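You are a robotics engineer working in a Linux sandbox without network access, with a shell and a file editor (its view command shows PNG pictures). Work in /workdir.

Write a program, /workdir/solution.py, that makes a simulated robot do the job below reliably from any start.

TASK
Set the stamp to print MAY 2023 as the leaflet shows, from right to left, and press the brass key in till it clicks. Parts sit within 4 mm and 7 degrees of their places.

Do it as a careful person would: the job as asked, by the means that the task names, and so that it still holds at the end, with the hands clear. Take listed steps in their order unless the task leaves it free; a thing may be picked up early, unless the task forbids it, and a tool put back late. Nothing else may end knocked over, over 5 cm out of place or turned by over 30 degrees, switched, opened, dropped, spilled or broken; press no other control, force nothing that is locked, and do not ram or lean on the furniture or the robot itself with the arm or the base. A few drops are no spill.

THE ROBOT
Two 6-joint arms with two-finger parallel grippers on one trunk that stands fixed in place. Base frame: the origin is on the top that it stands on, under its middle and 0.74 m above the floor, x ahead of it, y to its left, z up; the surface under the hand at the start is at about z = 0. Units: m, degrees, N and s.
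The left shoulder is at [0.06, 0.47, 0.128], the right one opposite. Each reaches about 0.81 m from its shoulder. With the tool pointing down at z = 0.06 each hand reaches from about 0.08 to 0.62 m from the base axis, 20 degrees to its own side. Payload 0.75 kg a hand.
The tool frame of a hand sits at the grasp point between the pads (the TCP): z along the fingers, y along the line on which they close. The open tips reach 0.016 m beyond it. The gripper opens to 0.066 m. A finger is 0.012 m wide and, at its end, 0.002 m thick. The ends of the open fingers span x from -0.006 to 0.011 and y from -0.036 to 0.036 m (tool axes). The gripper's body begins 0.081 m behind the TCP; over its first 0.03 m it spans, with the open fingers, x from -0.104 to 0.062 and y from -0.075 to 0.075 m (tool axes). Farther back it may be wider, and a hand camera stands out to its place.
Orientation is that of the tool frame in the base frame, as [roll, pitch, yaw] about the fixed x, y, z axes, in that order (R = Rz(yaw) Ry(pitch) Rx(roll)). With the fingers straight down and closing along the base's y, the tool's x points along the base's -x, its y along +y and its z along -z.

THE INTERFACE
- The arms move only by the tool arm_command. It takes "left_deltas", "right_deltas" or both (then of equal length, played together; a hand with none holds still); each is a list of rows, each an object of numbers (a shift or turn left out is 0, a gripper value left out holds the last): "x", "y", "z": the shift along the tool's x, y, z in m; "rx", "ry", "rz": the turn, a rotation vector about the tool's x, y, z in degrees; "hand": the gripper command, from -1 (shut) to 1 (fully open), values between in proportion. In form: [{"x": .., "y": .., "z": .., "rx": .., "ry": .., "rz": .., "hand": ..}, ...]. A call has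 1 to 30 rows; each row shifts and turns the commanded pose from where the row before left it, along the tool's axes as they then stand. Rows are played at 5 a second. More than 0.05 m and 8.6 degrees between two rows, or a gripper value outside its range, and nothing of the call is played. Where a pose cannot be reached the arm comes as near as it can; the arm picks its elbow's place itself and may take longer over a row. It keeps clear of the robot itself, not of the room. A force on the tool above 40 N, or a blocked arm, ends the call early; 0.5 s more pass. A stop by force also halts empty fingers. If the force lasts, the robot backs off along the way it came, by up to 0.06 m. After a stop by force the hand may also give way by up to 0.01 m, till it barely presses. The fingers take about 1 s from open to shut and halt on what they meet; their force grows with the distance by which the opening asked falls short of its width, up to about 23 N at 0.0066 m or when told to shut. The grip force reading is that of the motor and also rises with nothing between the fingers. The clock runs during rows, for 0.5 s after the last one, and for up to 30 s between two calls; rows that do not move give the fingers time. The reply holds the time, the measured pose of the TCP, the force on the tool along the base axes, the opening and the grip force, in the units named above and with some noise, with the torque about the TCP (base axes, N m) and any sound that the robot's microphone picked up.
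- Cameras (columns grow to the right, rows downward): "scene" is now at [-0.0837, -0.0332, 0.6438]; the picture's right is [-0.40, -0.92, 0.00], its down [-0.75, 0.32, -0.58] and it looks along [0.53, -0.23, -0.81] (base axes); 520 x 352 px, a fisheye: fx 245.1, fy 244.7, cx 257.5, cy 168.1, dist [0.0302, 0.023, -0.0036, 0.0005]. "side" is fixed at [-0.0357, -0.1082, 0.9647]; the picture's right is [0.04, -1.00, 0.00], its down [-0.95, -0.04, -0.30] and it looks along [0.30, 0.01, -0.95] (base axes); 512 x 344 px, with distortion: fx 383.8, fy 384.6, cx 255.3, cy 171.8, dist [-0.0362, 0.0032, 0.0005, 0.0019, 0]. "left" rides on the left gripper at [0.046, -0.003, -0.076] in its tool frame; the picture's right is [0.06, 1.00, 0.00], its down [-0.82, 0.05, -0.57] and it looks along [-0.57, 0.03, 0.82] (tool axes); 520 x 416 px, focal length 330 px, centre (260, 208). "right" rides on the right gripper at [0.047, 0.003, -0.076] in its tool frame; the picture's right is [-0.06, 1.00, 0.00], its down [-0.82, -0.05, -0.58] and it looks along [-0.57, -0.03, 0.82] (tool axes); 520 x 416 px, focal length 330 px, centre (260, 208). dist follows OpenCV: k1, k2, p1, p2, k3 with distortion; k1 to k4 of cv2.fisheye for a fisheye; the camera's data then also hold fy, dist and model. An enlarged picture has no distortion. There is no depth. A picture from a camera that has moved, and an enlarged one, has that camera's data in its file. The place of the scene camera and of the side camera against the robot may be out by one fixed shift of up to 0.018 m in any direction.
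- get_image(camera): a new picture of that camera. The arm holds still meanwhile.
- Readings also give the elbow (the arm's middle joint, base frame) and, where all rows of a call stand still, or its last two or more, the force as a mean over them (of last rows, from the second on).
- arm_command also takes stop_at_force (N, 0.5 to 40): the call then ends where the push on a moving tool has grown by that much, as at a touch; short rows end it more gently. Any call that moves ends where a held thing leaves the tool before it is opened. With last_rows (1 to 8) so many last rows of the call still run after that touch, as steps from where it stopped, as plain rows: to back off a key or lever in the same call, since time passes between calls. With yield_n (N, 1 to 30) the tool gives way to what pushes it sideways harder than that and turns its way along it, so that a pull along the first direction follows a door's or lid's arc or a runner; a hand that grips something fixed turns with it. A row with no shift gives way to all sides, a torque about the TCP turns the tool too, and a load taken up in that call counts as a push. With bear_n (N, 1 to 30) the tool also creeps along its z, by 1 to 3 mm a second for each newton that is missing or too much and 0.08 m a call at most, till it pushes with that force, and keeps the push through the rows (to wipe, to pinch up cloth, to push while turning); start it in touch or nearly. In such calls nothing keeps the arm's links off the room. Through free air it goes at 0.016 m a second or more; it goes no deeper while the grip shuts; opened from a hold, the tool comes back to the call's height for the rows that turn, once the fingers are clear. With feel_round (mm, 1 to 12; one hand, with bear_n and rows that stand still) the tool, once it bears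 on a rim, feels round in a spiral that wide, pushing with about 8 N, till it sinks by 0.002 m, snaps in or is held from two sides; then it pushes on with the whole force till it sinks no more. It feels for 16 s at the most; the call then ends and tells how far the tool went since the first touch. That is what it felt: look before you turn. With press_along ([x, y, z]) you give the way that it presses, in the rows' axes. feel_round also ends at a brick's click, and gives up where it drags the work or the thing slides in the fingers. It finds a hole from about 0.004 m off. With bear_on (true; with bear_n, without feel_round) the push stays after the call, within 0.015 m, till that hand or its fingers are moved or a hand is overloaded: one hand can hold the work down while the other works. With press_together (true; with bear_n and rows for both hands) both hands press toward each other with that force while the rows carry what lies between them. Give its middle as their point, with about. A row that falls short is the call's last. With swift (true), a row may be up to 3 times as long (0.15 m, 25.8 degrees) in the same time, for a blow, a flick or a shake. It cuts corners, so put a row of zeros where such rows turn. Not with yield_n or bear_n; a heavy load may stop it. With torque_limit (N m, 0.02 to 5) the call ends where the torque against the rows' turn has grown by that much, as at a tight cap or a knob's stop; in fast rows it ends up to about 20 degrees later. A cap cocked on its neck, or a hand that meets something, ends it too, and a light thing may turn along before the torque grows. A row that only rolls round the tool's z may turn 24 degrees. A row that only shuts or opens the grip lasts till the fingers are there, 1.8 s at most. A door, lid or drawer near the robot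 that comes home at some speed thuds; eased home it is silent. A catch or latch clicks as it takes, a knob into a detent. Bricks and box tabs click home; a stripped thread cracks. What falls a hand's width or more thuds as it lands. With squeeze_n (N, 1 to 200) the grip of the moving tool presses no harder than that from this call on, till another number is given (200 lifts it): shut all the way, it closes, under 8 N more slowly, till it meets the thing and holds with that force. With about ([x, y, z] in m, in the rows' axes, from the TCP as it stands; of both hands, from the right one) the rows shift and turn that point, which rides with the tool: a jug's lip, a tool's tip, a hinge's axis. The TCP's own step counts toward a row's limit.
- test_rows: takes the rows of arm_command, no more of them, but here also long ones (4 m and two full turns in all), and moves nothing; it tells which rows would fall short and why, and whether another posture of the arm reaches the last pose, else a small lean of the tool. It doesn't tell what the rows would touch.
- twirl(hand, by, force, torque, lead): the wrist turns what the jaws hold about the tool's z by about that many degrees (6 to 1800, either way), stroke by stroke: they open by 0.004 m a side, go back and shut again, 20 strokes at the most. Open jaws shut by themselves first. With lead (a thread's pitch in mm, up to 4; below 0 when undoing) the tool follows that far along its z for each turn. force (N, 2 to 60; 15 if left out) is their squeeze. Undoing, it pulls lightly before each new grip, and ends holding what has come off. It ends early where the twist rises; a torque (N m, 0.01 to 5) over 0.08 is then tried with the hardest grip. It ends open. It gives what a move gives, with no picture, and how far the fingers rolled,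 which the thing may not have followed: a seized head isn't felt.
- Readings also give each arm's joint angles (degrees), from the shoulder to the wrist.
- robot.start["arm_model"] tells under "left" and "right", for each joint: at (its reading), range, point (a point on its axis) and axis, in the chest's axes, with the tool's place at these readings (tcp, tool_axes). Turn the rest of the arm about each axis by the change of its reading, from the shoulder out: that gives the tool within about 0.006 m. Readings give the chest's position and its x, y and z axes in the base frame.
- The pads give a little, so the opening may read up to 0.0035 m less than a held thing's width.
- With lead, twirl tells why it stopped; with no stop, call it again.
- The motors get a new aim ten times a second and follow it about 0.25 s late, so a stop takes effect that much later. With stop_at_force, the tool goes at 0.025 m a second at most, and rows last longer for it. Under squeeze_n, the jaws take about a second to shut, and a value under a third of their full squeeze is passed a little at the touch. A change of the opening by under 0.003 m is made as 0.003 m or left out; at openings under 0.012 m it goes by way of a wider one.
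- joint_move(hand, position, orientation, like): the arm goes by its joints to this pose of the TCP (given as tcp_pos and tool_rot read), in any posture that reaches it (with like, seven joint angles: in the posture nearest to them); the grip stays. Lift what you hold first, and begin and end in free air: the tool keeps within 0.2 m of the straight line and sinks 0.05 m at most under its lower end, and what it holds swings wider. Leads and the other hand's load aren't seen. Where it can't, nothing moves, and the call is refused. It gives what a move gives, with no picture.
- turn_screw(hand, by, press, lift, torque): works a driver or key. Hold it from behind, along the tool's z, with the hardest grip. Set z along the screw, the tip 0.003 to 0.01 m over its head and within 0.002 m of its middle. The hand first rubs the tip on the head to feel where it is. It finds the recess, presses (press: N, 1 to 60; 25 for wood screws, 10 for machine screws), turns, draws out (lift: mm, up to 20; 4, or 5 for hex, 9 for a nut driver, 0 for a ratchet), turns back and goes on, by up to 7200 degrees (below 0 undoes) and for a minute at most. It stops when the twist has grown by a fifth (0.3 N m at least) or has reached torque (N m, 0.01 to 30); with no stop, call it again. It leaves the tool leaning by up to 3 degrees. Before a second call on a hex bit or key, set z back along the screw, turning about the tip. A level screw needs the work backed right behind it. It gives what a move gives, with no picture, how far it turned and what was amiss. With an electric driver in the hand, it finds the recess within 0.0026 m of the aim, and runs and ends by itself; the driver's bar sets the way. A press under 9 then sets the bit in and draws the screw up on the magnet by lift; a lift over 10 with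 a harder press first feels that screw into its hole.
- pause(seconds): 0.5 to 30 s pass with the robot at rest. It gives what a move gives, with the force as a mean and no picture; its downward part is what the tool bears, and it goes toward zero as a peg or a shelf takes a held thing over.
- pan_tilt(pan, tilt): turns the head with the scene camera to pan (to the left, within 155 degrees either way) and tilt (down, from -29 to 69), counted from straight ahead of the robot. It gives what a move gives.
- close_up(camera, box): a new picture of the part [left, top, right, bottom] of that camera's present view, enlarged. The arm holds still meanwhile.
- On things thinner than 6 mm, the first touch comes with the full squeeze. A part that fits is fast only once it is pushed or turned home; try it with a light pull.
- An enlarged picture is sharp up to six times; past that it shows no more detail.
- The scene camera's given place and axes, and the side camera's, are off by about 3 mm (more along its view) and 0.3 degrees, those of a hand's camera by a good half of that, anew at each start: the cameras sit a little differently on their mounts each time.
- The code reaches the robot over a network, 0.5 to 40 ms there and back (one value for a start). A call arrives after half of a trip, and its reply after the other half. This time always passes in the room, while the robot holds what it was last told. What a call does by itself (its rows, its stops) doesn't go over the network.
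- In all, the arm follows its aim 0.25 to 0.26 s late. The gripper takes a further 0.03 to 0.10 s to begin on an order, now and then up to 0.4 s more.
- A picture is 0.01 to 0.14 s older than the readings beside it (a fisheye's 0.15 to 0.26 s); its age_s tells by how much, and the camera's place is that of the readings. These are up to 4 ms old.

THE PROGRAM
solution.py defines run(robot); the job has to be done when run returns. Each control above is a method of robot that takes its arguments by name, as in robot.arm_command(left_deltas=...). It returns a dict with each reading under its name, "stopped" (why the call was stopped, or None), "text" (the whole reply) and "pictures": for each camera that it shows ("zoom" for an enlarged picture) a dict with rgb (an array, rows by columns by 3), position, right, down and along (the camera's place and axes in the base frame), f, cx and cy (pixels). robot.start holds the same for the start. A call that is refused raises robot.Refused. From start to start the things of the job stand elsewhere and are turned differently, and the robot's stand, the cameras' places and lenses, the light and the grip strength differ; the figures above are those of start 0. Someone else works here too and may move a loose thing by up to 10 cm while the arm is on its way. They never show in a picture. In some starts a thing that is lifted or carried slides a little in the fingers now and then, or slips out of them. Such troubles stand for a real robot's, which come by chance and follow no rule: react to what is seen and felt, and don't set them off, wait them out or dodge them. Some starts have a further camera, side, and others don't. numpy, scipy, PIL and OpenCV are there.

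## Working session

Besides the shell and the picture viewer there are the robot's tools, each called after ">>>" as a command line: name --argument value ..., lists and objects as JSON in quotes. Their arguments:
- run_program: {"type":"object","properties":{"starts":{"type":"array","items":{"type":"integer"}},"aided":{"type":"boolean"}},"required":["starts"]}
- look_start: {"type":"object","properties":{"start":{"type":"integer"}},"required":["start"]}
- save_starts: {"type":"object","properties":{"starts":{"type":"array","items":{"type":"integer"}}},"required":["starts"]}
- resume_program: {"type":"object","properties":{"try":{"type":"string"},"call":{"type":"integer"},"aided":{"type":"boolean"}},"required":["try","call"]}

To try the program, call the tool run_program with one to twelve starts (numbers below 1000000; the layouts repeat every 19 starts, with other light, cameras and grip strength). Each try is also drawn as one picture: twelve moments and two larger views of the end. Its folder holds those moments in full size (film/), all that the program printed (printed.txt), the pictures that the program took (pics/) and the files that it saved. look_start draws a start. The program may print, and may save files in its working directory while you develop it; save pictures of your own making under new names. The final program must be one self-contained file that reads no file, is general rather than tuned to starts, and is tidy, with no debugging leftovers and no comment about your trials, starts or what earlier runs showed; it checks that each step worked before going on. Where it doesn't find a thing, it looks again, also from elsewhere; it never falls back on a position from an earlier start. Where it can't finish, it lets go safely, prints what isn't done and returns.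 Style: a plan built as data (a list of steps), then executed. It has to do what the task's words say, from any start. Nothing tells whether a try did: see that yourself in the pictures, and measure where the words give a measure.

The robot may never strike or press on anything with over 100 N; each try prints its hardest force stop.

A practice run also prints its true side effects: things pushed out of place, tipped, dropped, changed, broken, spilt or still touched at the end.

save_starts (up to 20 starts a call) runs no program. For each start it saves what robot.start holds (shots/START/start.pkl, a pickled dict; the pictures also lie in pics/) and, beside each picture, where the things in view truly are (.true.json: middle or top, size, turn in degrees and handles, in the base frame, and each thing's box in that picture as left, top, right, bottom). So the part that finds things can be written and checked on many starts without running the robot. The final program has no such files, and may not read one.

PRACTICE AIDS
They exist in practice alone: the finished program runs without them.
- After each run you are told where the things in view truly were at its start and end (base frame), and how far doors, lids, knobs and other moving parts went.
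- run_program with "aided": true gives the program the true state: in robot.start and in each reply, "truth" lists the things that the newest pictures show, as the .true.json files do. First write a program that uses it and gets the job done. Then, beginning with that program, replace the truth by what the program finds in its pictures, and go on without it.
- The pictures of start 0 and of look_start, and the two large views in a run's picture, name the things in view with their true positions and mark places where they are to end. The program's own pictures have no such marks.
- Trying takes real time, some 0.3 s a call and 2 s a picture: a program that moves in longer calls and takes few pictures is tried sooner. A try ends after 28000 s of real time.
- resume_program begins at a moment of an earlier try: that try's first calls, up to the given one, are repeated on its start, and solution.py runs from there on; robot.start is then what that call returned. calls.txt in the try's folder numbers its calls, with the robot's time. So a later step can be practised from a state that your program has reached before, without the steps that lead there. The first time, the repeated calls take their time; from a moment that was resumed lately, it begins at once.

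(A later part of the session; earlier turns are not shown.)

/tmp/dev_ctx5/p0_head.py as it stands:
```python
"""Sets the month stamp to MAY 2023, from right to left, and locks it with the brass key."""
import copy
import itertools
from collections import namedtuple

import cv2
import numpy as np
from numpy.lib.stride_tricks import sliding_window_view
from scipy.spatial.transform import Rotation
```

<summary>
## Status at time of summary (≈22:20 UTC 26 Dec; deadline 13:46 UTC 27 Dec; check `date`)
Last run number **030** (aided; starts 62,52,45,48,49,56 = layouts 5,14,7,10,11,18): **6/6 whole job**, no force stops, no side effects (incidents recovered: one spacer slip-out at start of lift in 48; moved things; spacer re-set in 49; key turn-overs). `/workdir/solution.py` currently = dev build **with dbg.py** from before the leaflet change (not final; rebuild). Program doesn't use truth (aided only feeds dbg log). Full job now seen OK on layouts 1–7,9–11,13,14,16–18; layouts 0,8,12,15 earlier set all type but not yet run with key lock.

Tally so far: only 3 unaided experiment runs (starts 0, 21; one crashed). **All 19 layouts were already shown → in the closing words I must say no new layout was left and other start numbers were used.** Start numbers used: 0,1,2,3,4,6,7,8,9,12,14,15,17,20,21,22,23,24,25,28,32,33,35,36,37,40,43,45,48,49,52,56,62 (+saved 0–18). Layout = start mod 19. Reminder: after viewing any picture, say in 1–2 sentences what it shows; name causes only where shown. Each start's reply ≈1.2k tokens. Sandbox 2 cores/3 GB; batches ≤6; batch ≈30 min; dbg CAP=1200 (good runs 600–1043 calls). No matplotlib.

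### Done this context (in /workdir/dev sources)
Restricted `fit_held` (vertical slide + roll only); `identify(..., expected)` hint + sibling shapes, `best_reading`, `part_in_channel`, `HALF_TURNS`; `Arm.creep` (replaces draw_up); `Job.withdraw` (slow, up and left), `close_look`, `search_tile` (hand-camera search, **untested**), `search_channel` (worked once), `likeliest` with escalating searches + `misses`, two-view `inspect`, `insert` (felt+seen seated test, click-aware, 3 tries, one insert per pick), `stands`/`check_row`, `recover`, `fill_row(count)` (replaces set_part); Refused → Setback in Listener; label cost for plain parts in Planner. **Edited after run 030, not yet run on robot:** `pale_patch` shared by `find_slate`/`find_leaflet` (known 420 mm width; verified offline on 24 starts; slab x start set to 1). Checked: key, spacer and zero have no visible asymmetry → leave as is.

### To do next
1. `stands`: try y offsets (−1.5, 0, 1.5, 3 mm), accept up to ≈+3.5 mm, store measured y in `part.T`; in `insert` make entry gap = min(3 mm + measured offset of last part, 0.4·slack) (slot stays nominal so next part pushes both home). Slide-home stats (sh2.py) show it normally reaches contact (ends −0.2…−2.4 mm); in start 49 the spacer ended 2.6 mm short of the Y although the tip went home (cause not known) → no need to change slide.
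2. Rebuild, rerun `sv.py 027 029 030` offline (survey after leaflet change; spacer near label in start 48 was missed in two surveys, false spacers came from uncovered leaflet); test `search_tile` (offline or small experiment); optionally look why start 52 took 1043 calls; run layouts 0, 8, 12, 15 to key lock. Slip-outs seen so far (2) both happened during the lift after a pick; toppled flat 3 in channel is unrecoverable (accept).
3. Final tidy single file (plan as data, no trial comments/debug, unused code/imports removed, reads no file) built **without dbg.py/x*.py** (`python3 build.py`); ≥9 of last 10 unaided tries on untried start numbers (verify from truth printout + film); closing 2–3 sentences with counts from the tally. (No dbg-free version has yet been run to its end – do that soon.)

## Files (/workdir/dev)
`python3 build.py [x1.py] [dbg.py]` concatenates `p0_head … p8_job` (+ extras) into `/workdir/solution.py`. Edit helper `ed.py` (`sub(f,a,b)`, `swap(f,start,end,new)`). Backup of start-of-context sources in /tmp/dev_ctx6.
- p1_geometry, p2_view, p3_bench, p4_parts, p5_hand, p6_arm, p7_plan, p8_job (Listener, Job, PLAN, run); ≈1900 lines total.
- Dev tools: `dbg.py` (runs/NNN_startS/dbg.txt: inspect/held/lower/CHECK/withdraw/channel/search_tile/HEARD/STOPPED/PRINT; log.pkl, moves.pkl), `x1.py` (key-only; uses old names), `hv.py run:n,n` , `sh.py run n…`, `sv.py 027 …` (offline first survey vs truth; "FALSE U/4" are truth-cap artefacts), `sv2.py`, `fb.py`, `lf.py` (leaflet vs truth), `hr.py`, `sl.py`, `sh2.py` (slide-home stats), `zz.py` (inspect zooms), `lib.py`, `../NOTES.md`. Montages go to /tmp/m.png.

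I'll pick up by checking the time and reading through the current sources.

```bash
cd /workdir/dev; wc -l p*.py; cat p0_head.py p1_geometry.py p2_view.py
```

```text
   10 p0_head.py
  113 p1_geometry.py
  161 p2_view.py
  170 p3_bench.py
  382 p4_parts.py
   85 p5_hand.py
  292 p6_arm.py
  169 p7_plan.py
  497 p8_job.py
 1879 total
"""Sets the month stamp to MAY 2023, from right to left, and locks it with the brass key."""
import contextlib
import copy
import itertools
from collections import namedtuple

import cv2
import numpy as np
from numpy.lib.stride_tricks import sliding_window_view
from scipy.spatial.transform import Rotation
# ---------------------------------------------------------------- geometry

MM = 0.001
DEG = np.pi / 180
X, Y, Z = np.eye(3)
inverse = np.linalg.inv


def pose(place=(0, 0, 0), axes=None):
    T = np.eye(4)
    T[:3, 3] = place
    if axes is not None:
        T[:3, :3] = axes
    return T


def turn(vector):
    return cv2.Rodrigues(np.array(vector, float))[0]


def turn_vector(R):
    return Rotation.from_matrix(R).as_rotvec()


def spin(axis, angles):
    """Poses turned about the x, y or z axis (0, 1 or 2), one for each angle."""
    T = np.tile(np.eye(4), np.shape(angles) + (1, 1))
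    i, j = (axis + 1) % 3, (axis + 2) % 3
    T[..., i, i] = T[..., j, j] = np.cos(angles)
    T[..., j, i], T[..., i, j] = np.sin(angles), -np.sin(angles)
    return T


def carry(T, points):
    """Points of the frame T (or of each of many) in the outer frame."""
    turned = np.asarray(points) @ np.swapaxes(T[..., :3, :3], -1, -2)
    return turned + (T[:3, 3] if T.ndim == 2 else T[..., None, :3, 3])


def shifted(T, by):
    return pose(by) @ T


def nudged(T, twist):
    """T shifted, and turned about its own origin, along the outer axes."""
    return pose(T[:3, 3] + twist[:3], turn(twist[3:]) @ T[:3, :3])


def twist_between(A, B):
    """The twist that nudges A to B."""
    return np.r_[B[:3, 3] - A[:3, 3], turn_vector(B[:3, :3] @ A[:3, :3].T)]


def unit(v):
    return v / np.maximum(np.linalg.norm(v, axis=-1, keepdims=True), 1e-12)


def lever(offset):
    """Takes a twist about one point to the same twist about a point at this offset."""
    A = np.eye(6)
    A[:3, 3:] = np.cross(np.eye(3), offset).T
    return A


def spread(mm, degrees):
    """Covariance of a twist from its standard deviations."""
    return np.diag(np.r_[np.ones(3) * mm * MM, np.ones(3) * degrees * DEG] ** 2)


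def penalty(value, least, ample):
    """A cost that is 0 from ample upward, 1 at least and endless below that."""
    return np.where(value < least, np.inf, np.maximum((ample - value) / (ample - least), 0) ** 2)


class Box:
    def __init__(self, T, size):
        self.T, self.half = T, np.array(size, float) / 2

    def moved(self, T):
        return Box(T @ self.T, 2 * self.half)

    def distance(self, points):
        """Signed distance of points from the box."""
        d = np.abs(carry(inverse(self.T), points)) - self.half
        return np.linalg.norm(np.maximum(d, 0), axis=-1) + np.minimum(d.max(-1), 0)

    def crossing(self, starts, ends, grow=0.0):
        """At which fractions of the way from starts to ends a line enters and leaves the box."""
        back = inverse(self.T)
        origin = carry(back, starts)
        rays = carry(back, ends) - origin
        rays[np.abs(rays) < 1e-9] = 1e-9
        a, b = (-self.half - grow - origin) / rays, (self.half + grow - origin) / rays
        return np.minimum(a, b).max(-1), np.maximum(a, b).min(-1)

    def hides(self, eye, points):
        """Which points lie behind or in the box, seen from the eye."""
        enter, leave = self.crossing(eye, points, -0.4 * MM)
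        return (enter < leave) & (enter < 1) & (leave > 0)

    def height_over(self, ground):
        """The height of the box's top over points of the table, or 0 beside it."""
        enter, leave = self.crossing(ground, ground + Z)
        return np.where(enter < leave, leave, 0)

    def corners(self):
        return carry(self.T, np.array(list(itertools.product((-1, 1), repeat=3))) * self.half)


def slab(x, y, z, T=np.eye(4)):
    """The box that spans these ranges (in mm) of the frame T."""
    span = np.array([x, y, z], float) * MM
    return Box(T @ pose(span.mean(1)), np.abs(span[:, 1] - span[:, 0]))


# ---------------------------------------------------------------- pictures and edge fitting

ANY, WARMER, BRIGHTER = 0, 1, 2     # what lies on an edge's inner side, if that is known
FAINT = 0.04        # the contrast of an edge that just shows
Edges = namedtuple("Edges", "points along kind")
Fit = namedtuple("Fit", "T information support")


def edges_of(segments, step):
    """Samples segments (start, end, kind); the inner side is on the left, seen from outside."""
    points, along, kind = [], [], []
    for a, b, k in segments:
        n = max(2, round(np.linalg.norm(b - a) / step))
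        points.append(a + ((np.arange(n) + 0.7) / (n + 0.4))[:, None] * (b - a))
        along.append(np.tile(unit(b - a), (n, 1)))
        kind.append(np.full(n, k))
    return Edges(np.vstack(points), np.vstack(along), np.concatenate(kind))


def only(edges, keep):
    return Edges(*(a[keep] for a in edges))


class View:
    """A picture without distortion, and the pose T of its camera."""

    def __init__(self, picture, T=None):
        self.rgb = np.asarray(picture["rgb"])
        self.f = picture["f"]
        self.centre = np.array([picture["cx"], picture["cy"]]) - 0.5
        self.size = np.array(self.rgb.shape[1::-1])
        self.T = camera_pose(picture) if T is None else T
        self.log = np.log(cv2.GaussianBlur(self.rgb.astype(np.float32), (0, 0), 0.9) + 25)
        self.blind = np.zeros(self.rgb.shape[:2], np.uint8)

    @property
    def eye(self):
        return self.T[:3, 3]

    def around(self, point, radius, step):
        """The part of the picture round a point, at this many metres per pixel."""
        patch = copy.copy(self)
        zoom = self.depth(point) / self.f / step
        patch.size = np.full(2, 2 * round(radius / step) + 1)
        corner = self.project(point) * zoom - patch.size // 2
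        patch.f, patch.centre = self.f * zoom, self.centre * zoom - corner

        def cut(image, **border):
            return cv2.warpAffine(image, np.c_[np.eye(2) * zoom, -corner], patch.size, **border)
        patch.log = cut(cv2.GaussianBlur(self.log, (0, 0), 0.5 / zoom), borderMode=cv2.BORDER_REPLICATE)
        patch.blind = cut(self.blind, borderValue=1)
        return patch

    def depth(self, points):
        return (np.asarray(points) - self.eye) @ self.T[:3, 2]

    def project(self, points):
        c = (np.asarray(points) - self.eye) @ self.T[:3, :3]
        return c[..., :2] / np.maximum(c[..., 2:], 1e-3) * self.f + self.centre

    def on_level(self, pixels, z):
        """Where the rays of these pixels meet the height z."""
        c = (np.asarray(pixels, float) - self.centre) / self.f
        rays = c @ self.T[:3, :2].T + self.T[:3, 2]
        return self.eye + rays * ((z - self.eye[2]) / np.minimum(rays[..., 2:], -1e-3))

    def shows(self, pixels, border=3):
        inside = ((pixels >= border) & (pixels < self.size - 1 - border)).all(-1)
        at = np.clip(np.round(pixels), 0, self.size - 1).astype(int)
        return inside & (self.blind[at[..., 1], at[..., 0]] == 0)

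    def sample(self, pixels, image=None):
        grid = np.asarray(pixels, np.float32)
        image = self.log if image is None else image
        flat = grid.reshape(-1, grid.shape[-2], 2)
        values = cv2.remap(image, flat, None, cv2.INTER_LINEAR, borderMode=cv2.BORDER_REPLICATE)
        return values.reshape(grid.shape[:-1] + image.shape[2:])

    def trace(self, T, edges, screens=()):
        """The edges of a thing at T that show: the edges, their places, pixels and inward normals."""
        points = carry(T, edges.points)
        pixels = self.project(points)
        keep = self.shows(pixels) & (self.depth(points) > 0.02)
        for box in screens:
            keep[keep] = ~box.hides(self.eye, points[keep])
        edges, points, pixels = only(edges, keep), points[keep], pixels[keep]
        d = unit(self.project(points + 1e-4 * edges.along @ T[:3, :3].T) - pixels)
        return edges, points, pixels, np.stack([d[:, 1], -d[:, 0]], 1)

    def contrast(self, pixels, normals, kind, offsets):
        """Edge strength across each normal, at these offsets from its pixel."""
        at = pixels[:, None] + offsets[:, None] * normals[:, None]
        step = self.sample(at + normals[:, None]) - self.sample(at - normals[:, None])
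        choices = [np.linalg.norm(step, axis=-1) / 1.7, step[..., 0] - step[..., 2], step.mean(-1)]
        return np.maximum(np.choose(kind[:, None], choices), 0)

    def nearest_edges(self, pixels, normals, kind, reach):
        """Offset and strength of the best edge along each normal; near ones are favoured."""
        step = max(0.5, reach / 20)
        offsets = np.arange(-reach - step, reach + 1.5 * step, step)
        g = self.contrast(pixels, normals, kind, offsets)
        a, b, c = g[:, :-2], g[:, 1:-1], g[:, 2:]
        merit = np.where((b >= a) & (b > c), np.sqrt(b), 0) * np.exp(-(offsets[1:-1] / reach) ** 2)
        at = np.arange(len(g)), merit.argmax(1)
        a, b, c = a[at], b[at], c[at]
        offset = offsets[1:-1][at[1]] + 0.5 * step * np.clip((a - c) / np.minimum(a - 2 * b + c, -1e-6), -1, 1)
        return offset, np.where(merit[at] > 0, b, 0)


def camera_pose(picture):
    axes = np.array([picture["right"], picture["down"], picture["along"]]).T
    return pose(picture["position"], Rotation.from_matrix(axes).as_matrix())


def align(views, T, model, covariance, reaches, expected=None):
    """Moves a thing from the pose T until its edges lie on those in the pictures.

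    model(view, T) gives its edges and what may hide them; covariance is that of its expected pose, as a twist.
    """
    expected, prior = T if expected is None else expected, inverse(covariance)
    information, support = np.zeros((6, 6)), 0.0
    for reach in reaches:
        rows, misses, weights = [], [], []
        for view in views:
            edges, points, pixels, normals = view.trace(T, *model(view, T))
            if len(points) == 0:
                continue
            offset, strength = view.nearest_edges(pixels, normals, edges.kind, reach)
            slant = ((pixels - view.centre) * normals).sum(1) / view.f
            g = np.c_[normals, -slant] @ view.T[:3, :3].T * (view.f / view.depth(points))[:, None]
            rows.append(np.c_[g, np.cross(points - T[:3, 3], g)])
            misses.append(offset)
            weights.append(np.clip(strength / FAINT - 0.5, 0, 1))
        if not rows:
            break
        J, miss, weight = np.vstack(rows), np.concatenate(misses), np.concatenate(weights)
        scale, twist = max(0.6, reach / 4), np.zeros(6)
        for width in (3 * scale, 2 * scale, scale, scale, scale):
            w = weight / (1 + ((miss - J @ twist) / width) ** 2) ** 2 / (2 * scale) ** 2
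            information = (J.T * w) @ J
            twist = np.linalg.solve(information + prior, (J.T * w) @ miss - prior @ twist_between(expected, T))
        support = np.mean(weight * (np.abs(miss - J @ twist) < 2 * scale))
        T = nudged(T, twist)
    return Fit(T, information, support)


def best_shift(view, T, model, reach):
    """The shift in the picture, up to reach pixels, at which a thing's edges match best."""
    edges, _, pixels, normals = view.trace(T, *model(view, T))
    if len(pixels) == 0:
        return np.zeros(2)
    offsets = np.arange(-1.5 * reach, 1.5 * reach + 1)
    g = np.minimum(view.contrast(pixels, normals, edges.kind, offsets), 0.2)
    g = cv2.GaussianBlur(g, (0, 1), max(1.0, reach / 15))
    steps = np.linspace(-reach, reach, 41)
    shifts = np.stack(np.meshgrid(steps, steps), -1).reshape(-1, 2)
    at = np.round(normals @ shifts.T - offsets[0]).astype(int)
    score = np.take_along_axis(g, at, 1).sum(0) * (1 - 0.1 * (shifts ** 2).sum(1) / reach ** 2)
    return shifts[score.argmax()]
```

```bash
cd /workdir/dev; cat p3_bench.py p4_parts.py
```

```text
# ---------------------------------------------------------------- the slate and the holder
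# The bench frame has its origin on the table under the holder's middle, x away from the robot, y to the left.

SLATE = slab((-80, 140), (-270, 270), (0, 14))
LABEL = slab((62.5, 108), (-60.4, 60.4), (14, 14.2))
CRADLE = slab((-27.6, 27.6), (-83.7, 83.7), (14, 21.8))
SLATE_TOP, FLOOR, RAIL_TOP = 14 * MM, 34 * MM, 45 * MM
CHANNEL_END = 66.95 * MM
LEAFLET_WIDTH, LEAFLET_LEAN = 0.42, 27 * DEG
HOLDER = [slab((-19, 19), (-75, 75), (14, 34)),
          *(slab((s * 11, s * 14.7), (-71.4, 71.4), (34, 45)) for s in (1, -1)),
          *(slab((-12, 12), (s * 68, s * 71.4), (34, 45)) for s in (1, -1))]


def rim(box, side, kind):
    """The segments round a box's top (side 1) or foot (side -1)."""
    corners = carry(box.T, np.array([[-1, -1, side], [1, -1, side], [1, 1, side], [-1, 1, side]]) * box.half)
    return [(corners[i], corners[(i + 1) % 4], kind) for i in range(4)]


def outline(box, eye):
    """The segments round a flat box as the eye sees it."""
    return [foot if np.cross(top[1] - top[0], eye - top[0])[2] < 0 else top
            for top, foot in zip(rim(box, 1, WARMER), rim(box, -1, WARMER))]


def slate_segments(eye):
    return [(b, a, kind) for a, b, kind in outline(SLATE, eye)] + rim(LABEL, 1, BRIGHTER) + outline(CRADLE, eye)


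def rail_segments():
    return rim(slab((-14.7, 14.7), (-71.4, 71.4), (44, 45)), 1, ANY) + rim(slab((-11.3, 11.3), (-68.4, 68.4), (44, 45)), 1, ANY)


def bench_model(screens=(), rails=False):
    def model(view, T):
        segments = slate_segments(carry(inverse(T), view.eye)) + (rail_segments() if rails else [])
        return edges_of(segments, 4 * MM), [box.moved(T) for box in HOLDER + list(screens)]
    return model


def short_edges(view, T, model):
    """Those edges of the bench that tell where it lies along its length, and what may hide them."""
    edges, screens = model(view, T)
    return only(edges, np.abs(edges.along[:, 0]) > 0.5), screens


def short_match(view, T, edges, screens):
    """The share of the short edges that the picture bears out; a handful of points counts little."""
    shown, _, pixels, normals = view.trace(T, edges, screens)
    if len(pixels) == 0:
        return 0.0
    contrast = view.contrast(pixels, normals, shown.kind, np.array([-1.0, 0, 1])).max(1)
    return np.minimum(contrast / (3 * FAINT), 1).sum() / (len(pixels) + 4)


def locate_bench(view, covariance, screens):
    """The pose of the bench in a hand's picture that expects it at the origin."""
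    doubt = np.diag(lever(view.eye) @ covariance @ lever(view.eye).T)
    blur = view.f * np.sqrt(doubt[:3].sum() / 0.2 ** 2 + doubt[3:].sum())
    coarse, fine, origin = bench_model(screens), bench_model(screens, rails=True), np.eye(4)
    best = Fit(origin, np.zeros((6, 6)), 0.0)
    if blur < 5:
        best = align([view], align([view], origin, coarse, covariance, [8, 5]).T, fine, covariance, [3, 2, 2], origin)
    lead = 0.2 if best.support > 0.3 else 0
    starts = itertools.product((0, -15 * MM, 15 * MM), (0, -4 * DEG, 4 * DEG)) if blur > 15 else [(0, 0)]
    for nearer, roll in starts:
        if best.support > 0.8 - lead:
            break
        T = view.T @ pose(-nearer * Z) @ spin(2, roll) @ inverse(view.T)
        across, down = best_shift(view, T, coarse, min(2 * blur + 20, 70)) / view.f
        T = view.T @ pose(axes=turn([-down, across, 0])) @ inverse(view.T) @ T
        T = align([view], T, coarse, covariance, [16, 10, 6, 4]).T
        short, play = short_edges(view, T, fine), 3 * MM + 4 * np.sqrt(covariance[1, 1])
        slides = [T @ pose(y * Y) for y in np.arange(-play, play, 0.75 * MM)]
        fit = align([view], max(slides, key=lambda T: short_match(view, T, *short)), fine, covariance, [3, 2, 2], origin)
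        fit = fit._replace(support=min(fit.support, short_match(view, fit.T, *short)))
        if fit.support > best.support + lead:
            best = fit
    return best


def level_of(place):
    """Height of what a loose thing lies on at this place."""
    return np.where((np.abs(place[..., :2] - SLATE.T[:2, 3]) < SLATE.half[:2]).all(-1), SLATE_TOP, 0.0)


def grid(xs, ys, z):
    return np.stack(np.broadcast_arrays(xs[:, None], ys[None], z), -1)


def pale_patch(view, xs, ys, z, pattern, yaws):
    """Where a pattern of weights best matches what is grey or white on the wooden table: the match (1 at best) and the pose."""
    colour = view.sample(view.project(grid(xs, ys, z)))
    pale = np.clip((0.25 - colour[..., 0] + colour[..., 2]) / 0.15, -1, 1)
    span = np.arange(-0.32, 0.3201, xs[1] - xs[0])
    best = []
    for yaw in yaws:
        weights = np.float32(pattern(carry(spin(2, -yaw), grid(span, span, 0))))
        _, match, _, (j, i) = cv2.minMaxLoc(cv2.filter2D(pale, -1, weights, borderType=cv2.BORDER_CONSTANT))
        best.append((match / np.abs(weights).sum(), xs[i], ys[j], yaw))
    match, x, y, yaw = max(best)
    return match, pose([x, y, 0]) @ spin(2, yaw)


def find_slate(view):
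    """The rough pose of the bench frame, from the slate's grey."""
    def pattern(points):
        beyond = SLATE.distance(points + SLATE.T[:3, 3])
        return np.select([beyond < 0, beyond < 0.025], [1, -3])
    _, T = pale_patch(view, np.arange(-0.1, 0.7, 4 * MM), np.arange(-0.7, 0.7, 4 * MM), SLATE_TOP, pattern, np.arange(-30, 31, 2) * DEG)
    return T @ pose(-SLATE.T[:3, 3] * [1, 1, 0])


def slate_tint(view):
    """The colour of the slate in a picture, less its brightness, or None where too little of it shows."""
    points = grid(np.arange(-70, 135, 8) * MM, np.arange(-260, 265, 8) * MM, SLATE_TOP)
    pixels = view.project(points)
    clear = view.shows(pixels) & (CRADLE.distance(points) > 0.03) & (LABEL.distance(points) > 0.005)
    if clear.sum() < 150:
        return None
    colours = view.sample(pixels)[clear]
    return np.median(colours - colours.mean(1, keepdims=True), 0)


def find_leaflet(view):
    """The leaning leaflet as a box, from the strip along which its white foot meets the table; or None."""
    def pattern(points):
        behind, beyond = points[..., 0], np.abs(points[..., 1]) - LEAFLET_WIDTH / 2
        return (np.abs(behind) < 9 * MM) * np.select([beyond < 0, beyond < 0.03], [np.sign(behind), -1])
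    match, foot = pale_patch(view, np.arange(0.13, 0.36, 2 * MM), np.arange(-0.5, 0.5, 2 * MM), 0.0, pattern,
                             np.arange(-20, 20.1, 0.5) * DEG)
    half = LEAFLET_WIDTH / 2 / MM + 12
    return slab((1, 300), (-half, half), (0, 330), foot @ spin(1, LEAFLET_LEAN)) if match > 0.3 else None


def robot_boxes(base):
    """The camera mast and the feet of the arms, for a base frame at this pose."""
    boxes = [slab((-42, 42), (-40, 40), (0, 60), base), slab((-60, 32), (-28, 28), (0, 450), base @ spin(1, -11 * DEG))]
    for (x, y), radius, height in [((0, 0), 56, 20), *((foot, *step) for foot in ((0.06, 0.47), (0.06, -0.47))
                                                       for step in ((104, 25), (68, 170)))]:
        boxes += [slab((-radius, radius), (-0.42 * radius, 0.42 * radius), (0, height),
                       base @ pose([x, y, 0]) @ spin(2, yaw)) for yaw in np.arange(4) * np.pi / 4]
    return boxes


class Terrain:
    """The heights of things on the table, widened by a margin, within the room that the arms may use."""
    STEP, MARGIN = 4 * MM, 3

    def __init__(self, boxes, base):
        self.corner = base[:2, 3] - [0.1, 0.6]
        ground = grid(self.corner[0] + np.arange(0, 0.9, self.STEP), self.corner[1] + np.arange(0, 1.2, self.STEP), 0)
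        heights = np.zeros(ground.shape[:2], np.float32)
        for box in boxes:
            (i, j), (k, l) = self.cells(box.corners()).min(0), self.cells(box.corners()).max(0) + 1
            heights[i:k, j:l] = np.maximum(heights[i:k, j:l], box.height_over(ground[i:k, j:l]))
        heights[[0, -1]] = heights[:, [0, -1]] = 1
        self.heights = cv2.dilate(heights, cv2.getStructuringElement(cv2.MORPH_ELLIPSE, (2 * self.MARGIN + 1,) * 2))

    def cells(self, points):
        return np.clip(np.round((points[..., :2] - self.corner) / self.STEP), 0, [224, 299]).astype(int)

    def headroom(self, tips, points):
        """How far these points of the hand stay above everything, for each pose of its tip."""
        points = carry(tips, points)
        cells = self.cells(points)
        return (points[..., 2] - self.heights[cells[..., 0], cells[..., 1]]).min(-1)


# ---------------------------------------------------------------- telling the parts apart
# A part's frame is at its middle: x toward the top of its character, z out of the printing face.

DEPTH, BLOCK_HEIGHT, PLAIN_HEIGHT, RELIEF = 20 * MM, 24.8 * MM, 21 * MM, 1.2 * MM
WIDTHS = {"M": 20.9, "A": 17.6, "Y": 16.4, "2": 13.5, "0": 14, "3": 12.5, "J": 12.5, "N": 20, "U": 17.6, "4": 16.4,
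          "spacer": 9, "key": 14}
PLAIN = ("spacer", "key")
ROW = ("M", "A", "Y", "spacer", "2", "0", "2", "3", "key")
SIZES = {name: np.array([DEPTH, width * MM, PLAIN_HEIGHT if name in PLAIN else BLOCK_HEIGHT])
         for name, width in WIDTHS.items()}
SQUARE_TURNS = np.round(Rotation.create_group("O").as_matrix())
HALF_TURNS = [np.diag(signs) for signs in ((1.0, 1, 1), (-1, -1, 1), (1, -1, -1), (-1, 1, -1))]
AXES = np.vstack([np.eye(3), -np.eye(3)])
CORNERS = np.array(list(itertools.product((-1, 1), repeat=3)))
BOX_EDGES = np.array([(a, b) for a, b in itertools.combinations(CORNERS, 2) if np.sum(a != b) == 1])

# The raised characters as the blocks show them (mirrored), one cell to a millimetre.
TYPEFACE = {
    "MAY203": """
    ..+++++.......+####.. .......++++....... .+++++..+++++++. .....++++++... ......++++.... .....+++++..
    ..#####.......####+.. .......####....... ..###...+#####+. ...+########.. ...+######+... ...#######..
    ...####+.....+####... .......####+...... ...##....####... ..+###+...##.. ..+###..###+.. ..+##+...#..
    ...#####.....#####... ......+#####...... ...+#....###+... ..####....+#.. ..###+..####.. ..###....#+.
    ...#####+....#####... ......###+##...... ....#+..####.... ..###+........ .+###+..+###+. ..###.......
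    ...#####+...+#####... ......###+.#+..... ....##..###+.... ..####........ .####+..+####. ..###+......
    ...###++#...###+##... .....+###..##..... .....#+####..... ..+###........ .####...+####. ..+###+.....
    ...###+.#+.+###.+#... .....###+..+#+.... .....#####+..... ...###+....... .####+..+####. ...#####....
    ...###..+#.###+.+#... ....+####..+#+.... ......####...... ....###....... .####+..+####. ..+###++....
    ...###..+#####..+#... ....+#########.... ......####...... .....+##...... .####...+####. ..###.......
    ...###...####+..+#... ....####++++##+... ......###+...... ......+##..... .####+..+####. .+##+.......
    ...###...+###+..+#... ...+###+.....#+... ......###+...... .......+##+... .+###+..+###+. .###+.....+.
    ...###....###...+#... ...####......##... ......###+...... ........+##+.. ..####..+###.. .+###....+#.
    ...###....##+...+#... ...####......+#+.. ......####...... .+##########.. ..+###..###... ..###+...##.
    ..+####+..+#...+###.. ..#####+....+###.. ....++####+..... .+##########+. ...+######.... ..+#######+.
    .+#####+...+...++++.. ..++++++....++++.. ....+++++++..... ..++++++++++.. .....+++...... ....+++++...
    """,
    "JNU4": """
    .+######.... ..#+++#+.....+++++.. .+++++...+####+++. ...+##+.........
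    .+#####+.... ..+###+.....+#####.. .+####....+#####+. ...+###+........
    ...###+..... ....#+.....+####+... ...#+......+###... ...+####........
    ...###+..... ....#.....+#####+... ...#+......+###... ...+#####.......
    ...###+..... ....#.....######+... ...#+......+###... ...+#####+......
    ...###+..... ....#....####++#+... ...#+......+###... ...+###++#+.....
    ...###+..... ....#...####+.+#.... ...#+......+###... ...+###+.+#.....
    ...###+..... ....#..+###+...#.... ...#+......+###... ...+###+..+#....
    ...###+..... ....#++###+....#.... ...#+......+###... ...+###+...#+...
    ...###+..... ....######.....#.... ...#+......+###... ...+###+...+#+..
    ...###+..... ....#####......#.... ...#+......+###... ..############..
    ...###+..... ....####+......#.... ...#+......+###... ..############+.
    ...###+..++. ....###+.......#.... ...+#.....+####... ..+###########..
    ...+###..#+. ....##+.......+#+... ....##+..+####+... ...+###+........
    ....######+. ....##.......+###+.. .....########+.... ...+###+........
    .....++#++.. ....+........++++#.. ......+++#++...... ....+#+.........
    """,
}
GLYPHS = {name: np.pad(np.float32([[".+#".index(cell) / 2 for cell in row] for row in art.split()[i::len(names)]]),
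                       ((2, 2), (0, 0)))
          for names, art in TYPEFACE.items() for i, name in enumerate(names)}

# Every box that a part at rest presents, and the parts and square turns that give it.
SHAPES = {}
for _name, _R in itertools.product(SIZES, SQUARE_TURNS):
    SHAPES.setdefault(tuple(np.abs(_R) @ SIZES[_name]), []).append((_name, _R))

GLARE = np.log(200)      # metal that is brighter than this shows no colour of its own
Face = namedtuple("Face", "normal area roughness colour")


class Part:
    def __init__(self, name, T, score=0.0):
        self.name, self.T, self.score = name, T, score
        self.size = SIZES[name]
        self.odds = {name: 0.0}     # by name, how far the best reading as that part falls behind this one
        self.handled = False        # whether the fingers have shown which way round it is
        self.reversible = name in PLAIN     # whether either end will do for its top

    @property
    def place(self):
        return self.T[:3, 3]

    @property
    def box(self):
        return Box(self.T, self.size)

    @property
    def upright(self):
        return (abs(self.T[2, 2]) if self.reversible else self.T[2, 2]) > 0.7

    def overlaps(self, other):
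        return other.box.distance(carry(self.T, np.vstack([CORNERS, AXES]) * 0.35 * self.size)).min() < 0

    def reorient(self, R):
        """Takes the part, still resting where it is, to be turned by R in its own frame."""
        lowest = self.box.corners()[:, 2].min()
        self.T = self.T @ pose(axes=R)
        self.T[2, 3] += lowest - self.box.corners()[:, 2].min()

    def recall(self, earlier):
        """A plain part looks the same several ways round: it keeps the way in which the fingers left it."""
        if self.name in PLAIN and earlier.name == self.name and earlier.handled:
            turns = SQUARE_TURNS[SQUARE_TURNS[:, 1, 1] != 0]
            likeness = (self.T[:3, :3] @ turns * earlier.T[:3, :3]).sum((1, 2))
            if likeness.max() > 2.2:
                self.reorient(turns[likeness.argmax()])
                self.handled, self.reversible = True, earlier.reversible


def facing(size, eye):
    """Which edges of a box show from an eye given in the box's frame."""
    middles = BOX_EDGES.mean(1)
    graze = 0.05 * np.linalg.norm(eye, axis=-1)[..., None, None]
    return ((middles != 0) & (middles * eye[..., None, :] > size / 2 + graze)).any(-1)


def box_model(size, screens=()):
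    def model(view, T):
        shown = BOX_EDGES[facing(size, carry(inverse(T), view.eye))] * (size / 2 - 0.1 * MM)
        return edges_of([(a, b, ANY) for a, b in shown], 1.2 * MM), screens
    return model


def edge_maps(view, count):
    """For count directions, how much each pixel looks like a sharp edge that runs that way."""
    sharp = view.log - cv2.GaussianBlur(view.log, (0, 0), 3)
    dx, dy = (cv2.Sobel(sharp, -1, *order, scale=1 / 8) for order in ((1, 0), (0, 1)))
    maps = []
    for angle in np.arange(count) * np.pi / count:
        across = np.linalg.norm(dy * np.cos(angle) - dx * np.sin(angle), axis=-1)
        along = np.linalg.norm(dx * np.cos(angle) + dy * np.sin(angle), axis=-1)
        strength = np.maximum(across - 1.5 * along, 0)
        maps.append(np.where(view.blind, 0, strength / (strength + 0.015) - 0.3))
    return np.array(maps, np.float32)


def rough_boxes(view, point, reach):
    """For each shape, its best pose within reach of a point: (score, shape, pose), the best first."""
    step, count = 0.7 * MM, 16
    patch = view.around(point, reach + 28 * MM, step)
    span = round(reach / step)
    shifts = np.stack(np.meshgrid(*[np.arange(-span, span + 1)] * 2), -1)
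    windows = sliding_window_view(edge_maps(patch, count), shifts.shape[:2], (1, 2))
    middle = patch.project(point)
    found = []
    for shape, level in itertools.product(SHAPES, (0.0, SLATE_TOP)):
        size = np.array(shape)
        places = patch.on_level(middle + shifts, level + size[2] / 2)
        gap = SLATE.distance(places * [1, 1, 0] + [0, 0, SLATE_TOP - 1 * MM])
        allowed = gap < 1 * MM if level else gap > size[:2].min() / 2 - 2 * MM
        if not allowed.any():
            continue
        poses = pose(places[span, span]) @ spin(2, np.arange(-45, 45, 6) * DEG)
        ends = patch.project(carry(poses, BOX_EDGES.reshape(-1, 3) * size / 2)).reshape(-1, 12, 2, 2)
        shown = facing(size, (inverse(poses) @ np.r_[patch.eye, 1])[:, :3])
        run = ends[:, :, 1] - ends[:, :, 0]
        way = np.round(np.arctan2(run[..., 1], run[..., 0]) / np.pi * count).astype(int) % count
        at = ends[:, :, :1] + np.linspace(0.1, 0.9, 5)[:, None] * run[:, :, None] - span
        at = np.clip(np.round(at), 0, np.array(windows.shape[2:0:-1]) - 1).astype(int)
        weight = shown * np.linalg.norm(run, axis=-1) * step / 5
        score = np.einsum("ye,yesij->yij", weight.astype(np.float32), windows[way[..., None], at[..., 1], at[..., 0]])
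        yaw, i, j = np.unravel_index(np.where(allowed, score, -1).argmax(), score.shape)
        found.append((score[yaw, i, j], shape, pose(places[i, j], poses[yaw, :3, :3])))
    return sorted(found, key=lambda f: -f[0])


def edge_score(view, T, size, screens):
    """How well a box's edges lie on edges of the picture; a perfect match of 0.1 m of edge counts 1."""
    edges, points, pixels, normals = view.trace(T, *box_model(size, screens)(view, T))
    if len(points) < 10:
        return -1.0
    scale = view.f / view.depth(T[:3, 3])
    width = max(0.3 * MM * scale, 0.7)
    offset, strength = view.nearest_edges(pixels, normals, edges.kind, 2 * width)
    match = strength / (strength + 0.04) * np.exp(-0.5 * (offset / width) ** 2)
    length = np.linalg.norm(view.project(points + 1.2 * MM * edges.along @ T[:3, :3].T) - pixels, axis=1) / scale
    return np.sum(length * (match - 0.3)) / 0.07


def fit_resting(view, T, size, screens, play):
    """The pose of a box that lies flat, from a pose T that is good to about play mm."""
    reaches = np.maximum(np.array([min(play + 0.5, 1.6), 0.9, 0.6]) * MM * view.f / view.depth(T[:3, 3]), 1.5)
    doubt = spread([play, play, 0.15], [0.2, 0.2, 2 + 2 * play])
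    return align([view], T, box_model(size, screens), doubt, reaches).T


def glyph_poses(view, point, reach):
    """For each character, the pose of the standing block within reach of a point that matches it best."""
    span = np.arange(1, -1.001, -1 / round(reach / MM + 10)) * round(reach / MM + 10) * MM
    best = {}
    for level, yaw in itertools.product((0.0, SLATE_TOP), np.arange(0, 360, 6) * DEG):
        z = level + BLOCK_HEIGHT + RELIEF
        frame = pose(view.on_level(view.project(point), z)) @ spin(2, yaw)
        places = carry(frame, grid(span, span, 0))
        ink = -view.sample(view.project(places)).mean(-1)
        for name, glyph in GLYPHS.items():
            match = cv2.matchTemplate(ink, glyph[1:-1, 1:-1], cv2.TM_CCOEFF_NORMED)
            _, score, _, (j, i) = cv2.minMaxLoc(match)
            place = (places[i, j] + places[i + 17, j + glyph.shape[1] - 3]) / 2
            if level_of(place) == level and score > best.get((name, level), (0.5,))[0]:
                best[name, level] = score, name, pose(place - (RELIEF + BLOCK_HEIGHT / 2) * Z, frame[:3, :3])
    return sorted(best.values(), key=lambda b: -b[0])


def faces_of(view, T, size, screens):
    """The faces of a box that show: normal, area as seen (1 for 20 mm square), roughness and colour."""
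    eye = carry(inverse(T), view.eye)
    for axis, side in itertools.product(range(3), (-1, 1)):
        normal = side * np.eye(3)[axis]
        slant = normal @ unit(eye - normal * size / 2)
        if slant < 0.12:
            continue
        spans = [[side * s / 2] if k == axis else np.arange(1.5 * MM - s / 2, s / 2 - 1.4 * MM, MM)
                 for k, s in enumerate(size)]
        points = carry(T, np.stack(np.meshgrid(*spans, indexing="ij"), -1).squeeze())
        pixels = view.project(points)
        seen = view.shows(pixels) & ~np.any([box.hides(view.eye, points) for box in screens], 0)
        if seen.mean() > 0.2:
            colour = view.sample(pixels)
            detail = np.linalg.norm(colour - cv2.GaussianBlur(colour, (0, 0), 2.5), axis=-1)[seen]
            area = slant * seen.mean() * size.prod() / size[axis] / DEPTH ** 2
            yield Face(normal, area, np.mean(detail / (detail + 0.1)), np.median(colour[seen], 0))


def glyph_match(view, name, T):
    """Correlation of a block's printing face with its character."""
    glyph = cv2.resize(GLYPHS[name][1:-1, 1:-1], None, fx=2, fy=2)
    xs, ys = ((n + 1 - 2 * np.arange(n + 2)) * 0.25 * MM for n in glyph.shape)
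    ink = -view.sample(view.project(carry(T, grid(xs, ys, BLOCK_HEIGHT / 2 + 0.7 * RELIEF)))).mean(-1)
    return cv2.matchTemplate(ink, glyph, cv2.TM_CCOEFF_NORMED).max()


def colour_doubt(name, faces):
    """How badly the colours of the plain faces suit brass, steel or wood."""
    doubts = []
    for face in faces:
        red, green, blue = face.colour
        yellow, warm = 2 * green - red - blue, red - blue
        if name == "key":
            doubts.append((0.22 - yellow) / 0.08 * (face.colour.min() < GLARE))
        elif name == "spacer":
            doubts.append((warm - 0.22) / 0.15)
        else:
            doubts.append(max((yellow - 0.18) / 0.08, (0.3 - warm) / 0.15))
    return np.average(np.clip(doubts + [0], 0, 1), weights=[face.area for face in faces] + [0.01])


def readings(view, T, size, options, screens):
    """Scores a box at T as each of the options, which are a part's name and its square turn in the box."""
    edges, faces = edge_score(view, T, size, screens), list(faces_of(view, T, size, screens))
    for name, R in options:
        part = Part(name, T @ pose(axes=R), edges)
        plain = [face for face in faces if name in PLAIN or face.normal @ R[:, 2] < 0.5]
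        for face in faces:
            if any(face is other for other in plain):
                part.score -= 1.5 * face.area * max(face.roughness - 0.2, 0)
            else:
                inked = min(face.roughness - 0.5, 0)
                part.score += face.area * (2 * (glyph_match(view, name, part.T) - 0.6) + inked)
        part.score -= 0.6 * colour_doubt(name, plain)
        if name not in PLAIN and R[2, 2] < 0.5:
            part.score -= 0.15 * (R[2, 2] < -0.5) + 0.05 * (name not in ROW)
        part.score -= 0.2 * (name in PLAIN and abs(R[2, 0]) > 0.5)
        yield part


def scored(view, name, T, screens=()):
    """The named part at T, with a score for how well the picture bears that out."""
    return next(readings(view, T, SIZES[name], [(name, np.eye(3))], screens))


def identify(view, point, reach, screens, expected=None):
    """The likeliest part within reach of a point, or None."""
    boxes = [(tuple(SIZES[name]), T, 0.4) for _, name, T in glyph_poses(view, point, reach)[:4]]
    rough = rough_boxes(view, point, reach)
    boxes += [(shape, T, 3) for _, shape, T in rough if SHAPES[shape][0][0] in GLYPHS][:10]
    for name in PLAIN:      # their depth and height are so alike that each box is tried both ways round
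        shapes = [shape for shape in SHAPES if SHAPES[shape][0][0] == name]
        for _, shape, T in [box for box in rough if box[1] in shapes][:5]:
            boxes += [(like, shifted(T, (like[2] - shape[2]) / 2 * Z), 3) for like in shapes if np.allclose(like, shape, atol=2 * MM)]
    if expected:
        R = SQUARE_TURNS[np.argmax((SQUARE_TURNS * expected.T[:3, :3]).sum((1, 2)))]
        boxes.append((tuple(np.abs(R) @ expected.size), expected.T @ pose(axes=R.T), 1.5))
    parts, near = [], [SLATE] + [box for box in screens if box.distance(point) < 0.1]
    for shape, T, play in boxes:
        T = fit_resting(view, T, np.array(shape), near, play)
        core = carry(T, CORNERS * (np.array(shape) / 2 - 3 * MM))
        if all(box.distance(core).min() > 0 for box in near):
            parts += readings(view, T, np.array(shape), SHAPES[shape], near)
    return best_reading(parts)


def best_reading(parts):
    """The best of several readings of one thing, with the odds of the others; or None if none will do."""
    parts = sorted(parts, key=lambda part: part.score)
    if not parts or parts[-1].score < 0.15:
        return None
    parts[-1].odds = {part.name: part.score - parts[-1].score for part in parts}
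    return parts[-1]


def part_in_channel(view, name, row_end, screens):
    """The named part in the free end of the channel, where it may lean or hang on the rails; or None."""
    size, fits = SIZES[name], []
    reaches = np.array([2.5, 1.2, 0.7]) * MM * view.f / view.depth([0, row_end, RAIL_TOP])
    for y, roll, lift in itertools.product(np.arange(row_end + 4 * MM, CHANNEL_END, 4 * MM), np.arange(0, 180, 15) * DEG, (0, 7 * MM)):
        T = pose(y * Y) @ spin(0, roll)
        T[2, 3] = FLOOR + lift + np.abs(T[2, :3]) @ size / 2
        T = align([view], T, box_model(size, screens), spread([0.5, 2, 2], [8, 1, 1]), reaches).T
        fits.append((edge_score(view, T, size, screens), T))
    fits.sort(key=lambda fit: -fit[0])
    return best_reading(part for _, T in fits[:12] for part in readings(view, T, size, [(name, R) for R in HALF_TURNS], screens))


def cover(mask, view, box):
    """Marks in a mask where a box shows."""
    corners = box.corners()
    corners = corners[view.depth(corners) > 0.01]
    if len(corners):
        cv2.fillConvexPoly(mask, cv2.convexHull(np.int32(np.clip(view.project(corners), -1e4, 1e4))), 1)


def stray_edges(view, screens):
    """The sharp edges of a picture that the bench does not explain, as a tensor of their direction."""
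    image = view.log - cv2.GaussianBlur(view.log, (0, 0), 3)
    slope = np.stack([cv2.Sobel(image, -1, *order, scale=1 / 8) for order in ((1, 0), (0, 1))], -1)
    tensor = np.einsum("ijca,ijcb->ijab", slope, slope)
    power = np.trace(tensor, axis1=2, axis2=3)
    grain = max(0.006 ** 2, 3 * np.median(power))
    tensor *= (np.clip(power / grain - 1, 0, 3) / 3 / (power + 1e-12))[..., None, None]
    for a, b, _ in rim(SLATE, 1, ANY) + rim(SLATE, -1, ANY):
        line = np.linspace(a, b, 20)
        pixels = view.project(line[view.depth(line) > 0.02])
        if len(pixels) > 1:
            along = unit(pixels[-1] - pixels[0])
            band = cv2.polylines(np.zeros_like(view.blind), [np.int32(pixels)], False, 1, 11) > 0
            tensor[band] *= (tensor[band] @ along @ along > 0.15)[:, None, None]
    known = view.blind.copy()
    for box in [LABEL, *screens]:
        cover(known, view, box)
    tensor[cv2.dilate(known, np.ones((9, 9))) > 0] = 0
    return tensor.reshape(*power.shape, 4)


def corner_strength(tensor, width):
    """How much edges run two ways within about this many pixels."""
    a, b, _, c = np.moveaxis(cv2.GaussianBlur(tensor, (0, 0), width, borderType=cv2.BORDER_CONSTANT), -1, 0)
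    return (a + c) / 2 - np.hypot((a - c) / 2, b)


def loose_parts(views, screens):
    """The parts that these pictures show, apart from the things that are given as screens."""
    def search(spot, screens):
        view = min(views, key=lambda v: np.abs(v.project(spot) - v.size / 2).max())
        return identify(view, spot, 16 * MM, screens) if view.shows(view.project(spot)) else None
    found = []      # the label's print would drown the edges of a part on it, so all of it is searched
    spots = grid(np.array([66, 94]) * MM, np.arange(-56, 57, 28) * MM, SLATE_TOP + 10 * MM).reshape(-1, 3)
    for part in sorted(filter(None, (search(spot, screens) for spot in spots)), key=lambda part: -part.score):
        if part.score > 0.25 and LABEL.distance(part.place * [1, 1, 0]) < 20 * MM and not any(map(part.overlaps, found)):
            found.append(part)
    tensors = [stray_edges(view, screens + [part.box for part in found]) for view in views]
    widths = [9 * MM * view.f / view.depth(view.on_level(view.size / 2, 0)) for view in views]
    strengths = [corner_strength(*pair) for pair in zip(tensors, widths)]
    for _ in range(5 * len(views)):
        k = np.argmax([strength.max() for strength in strengths])
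        _, strength, _, pixel = cv2.minMaxLoc(strengths[k])
        if strength < 0.04:
            break
        spot = views[k].on_level(pixel, level_of(views[k].on_level(pixel, 20 * MM)) + 12 * MM)
        part = search(spot, screens + [part.box for part in found])
        spent = [Box(pose(spot), [10 * MM] * 3)]
        if part:
            found.append(part)
            spent.append(Box(part.T, part.size + 5 * MM))
        for k, view in enumerate(views):
            mask = np.zeros(tensors[k].shape[:2], np.uint8)
            for box in spent:
                cover(mask, view, box)
            if mask.any():
                tensors[k][mask > 0] = 0
                strengths[k] = corner_strength(tensors[k], widths[k])
    return found
```

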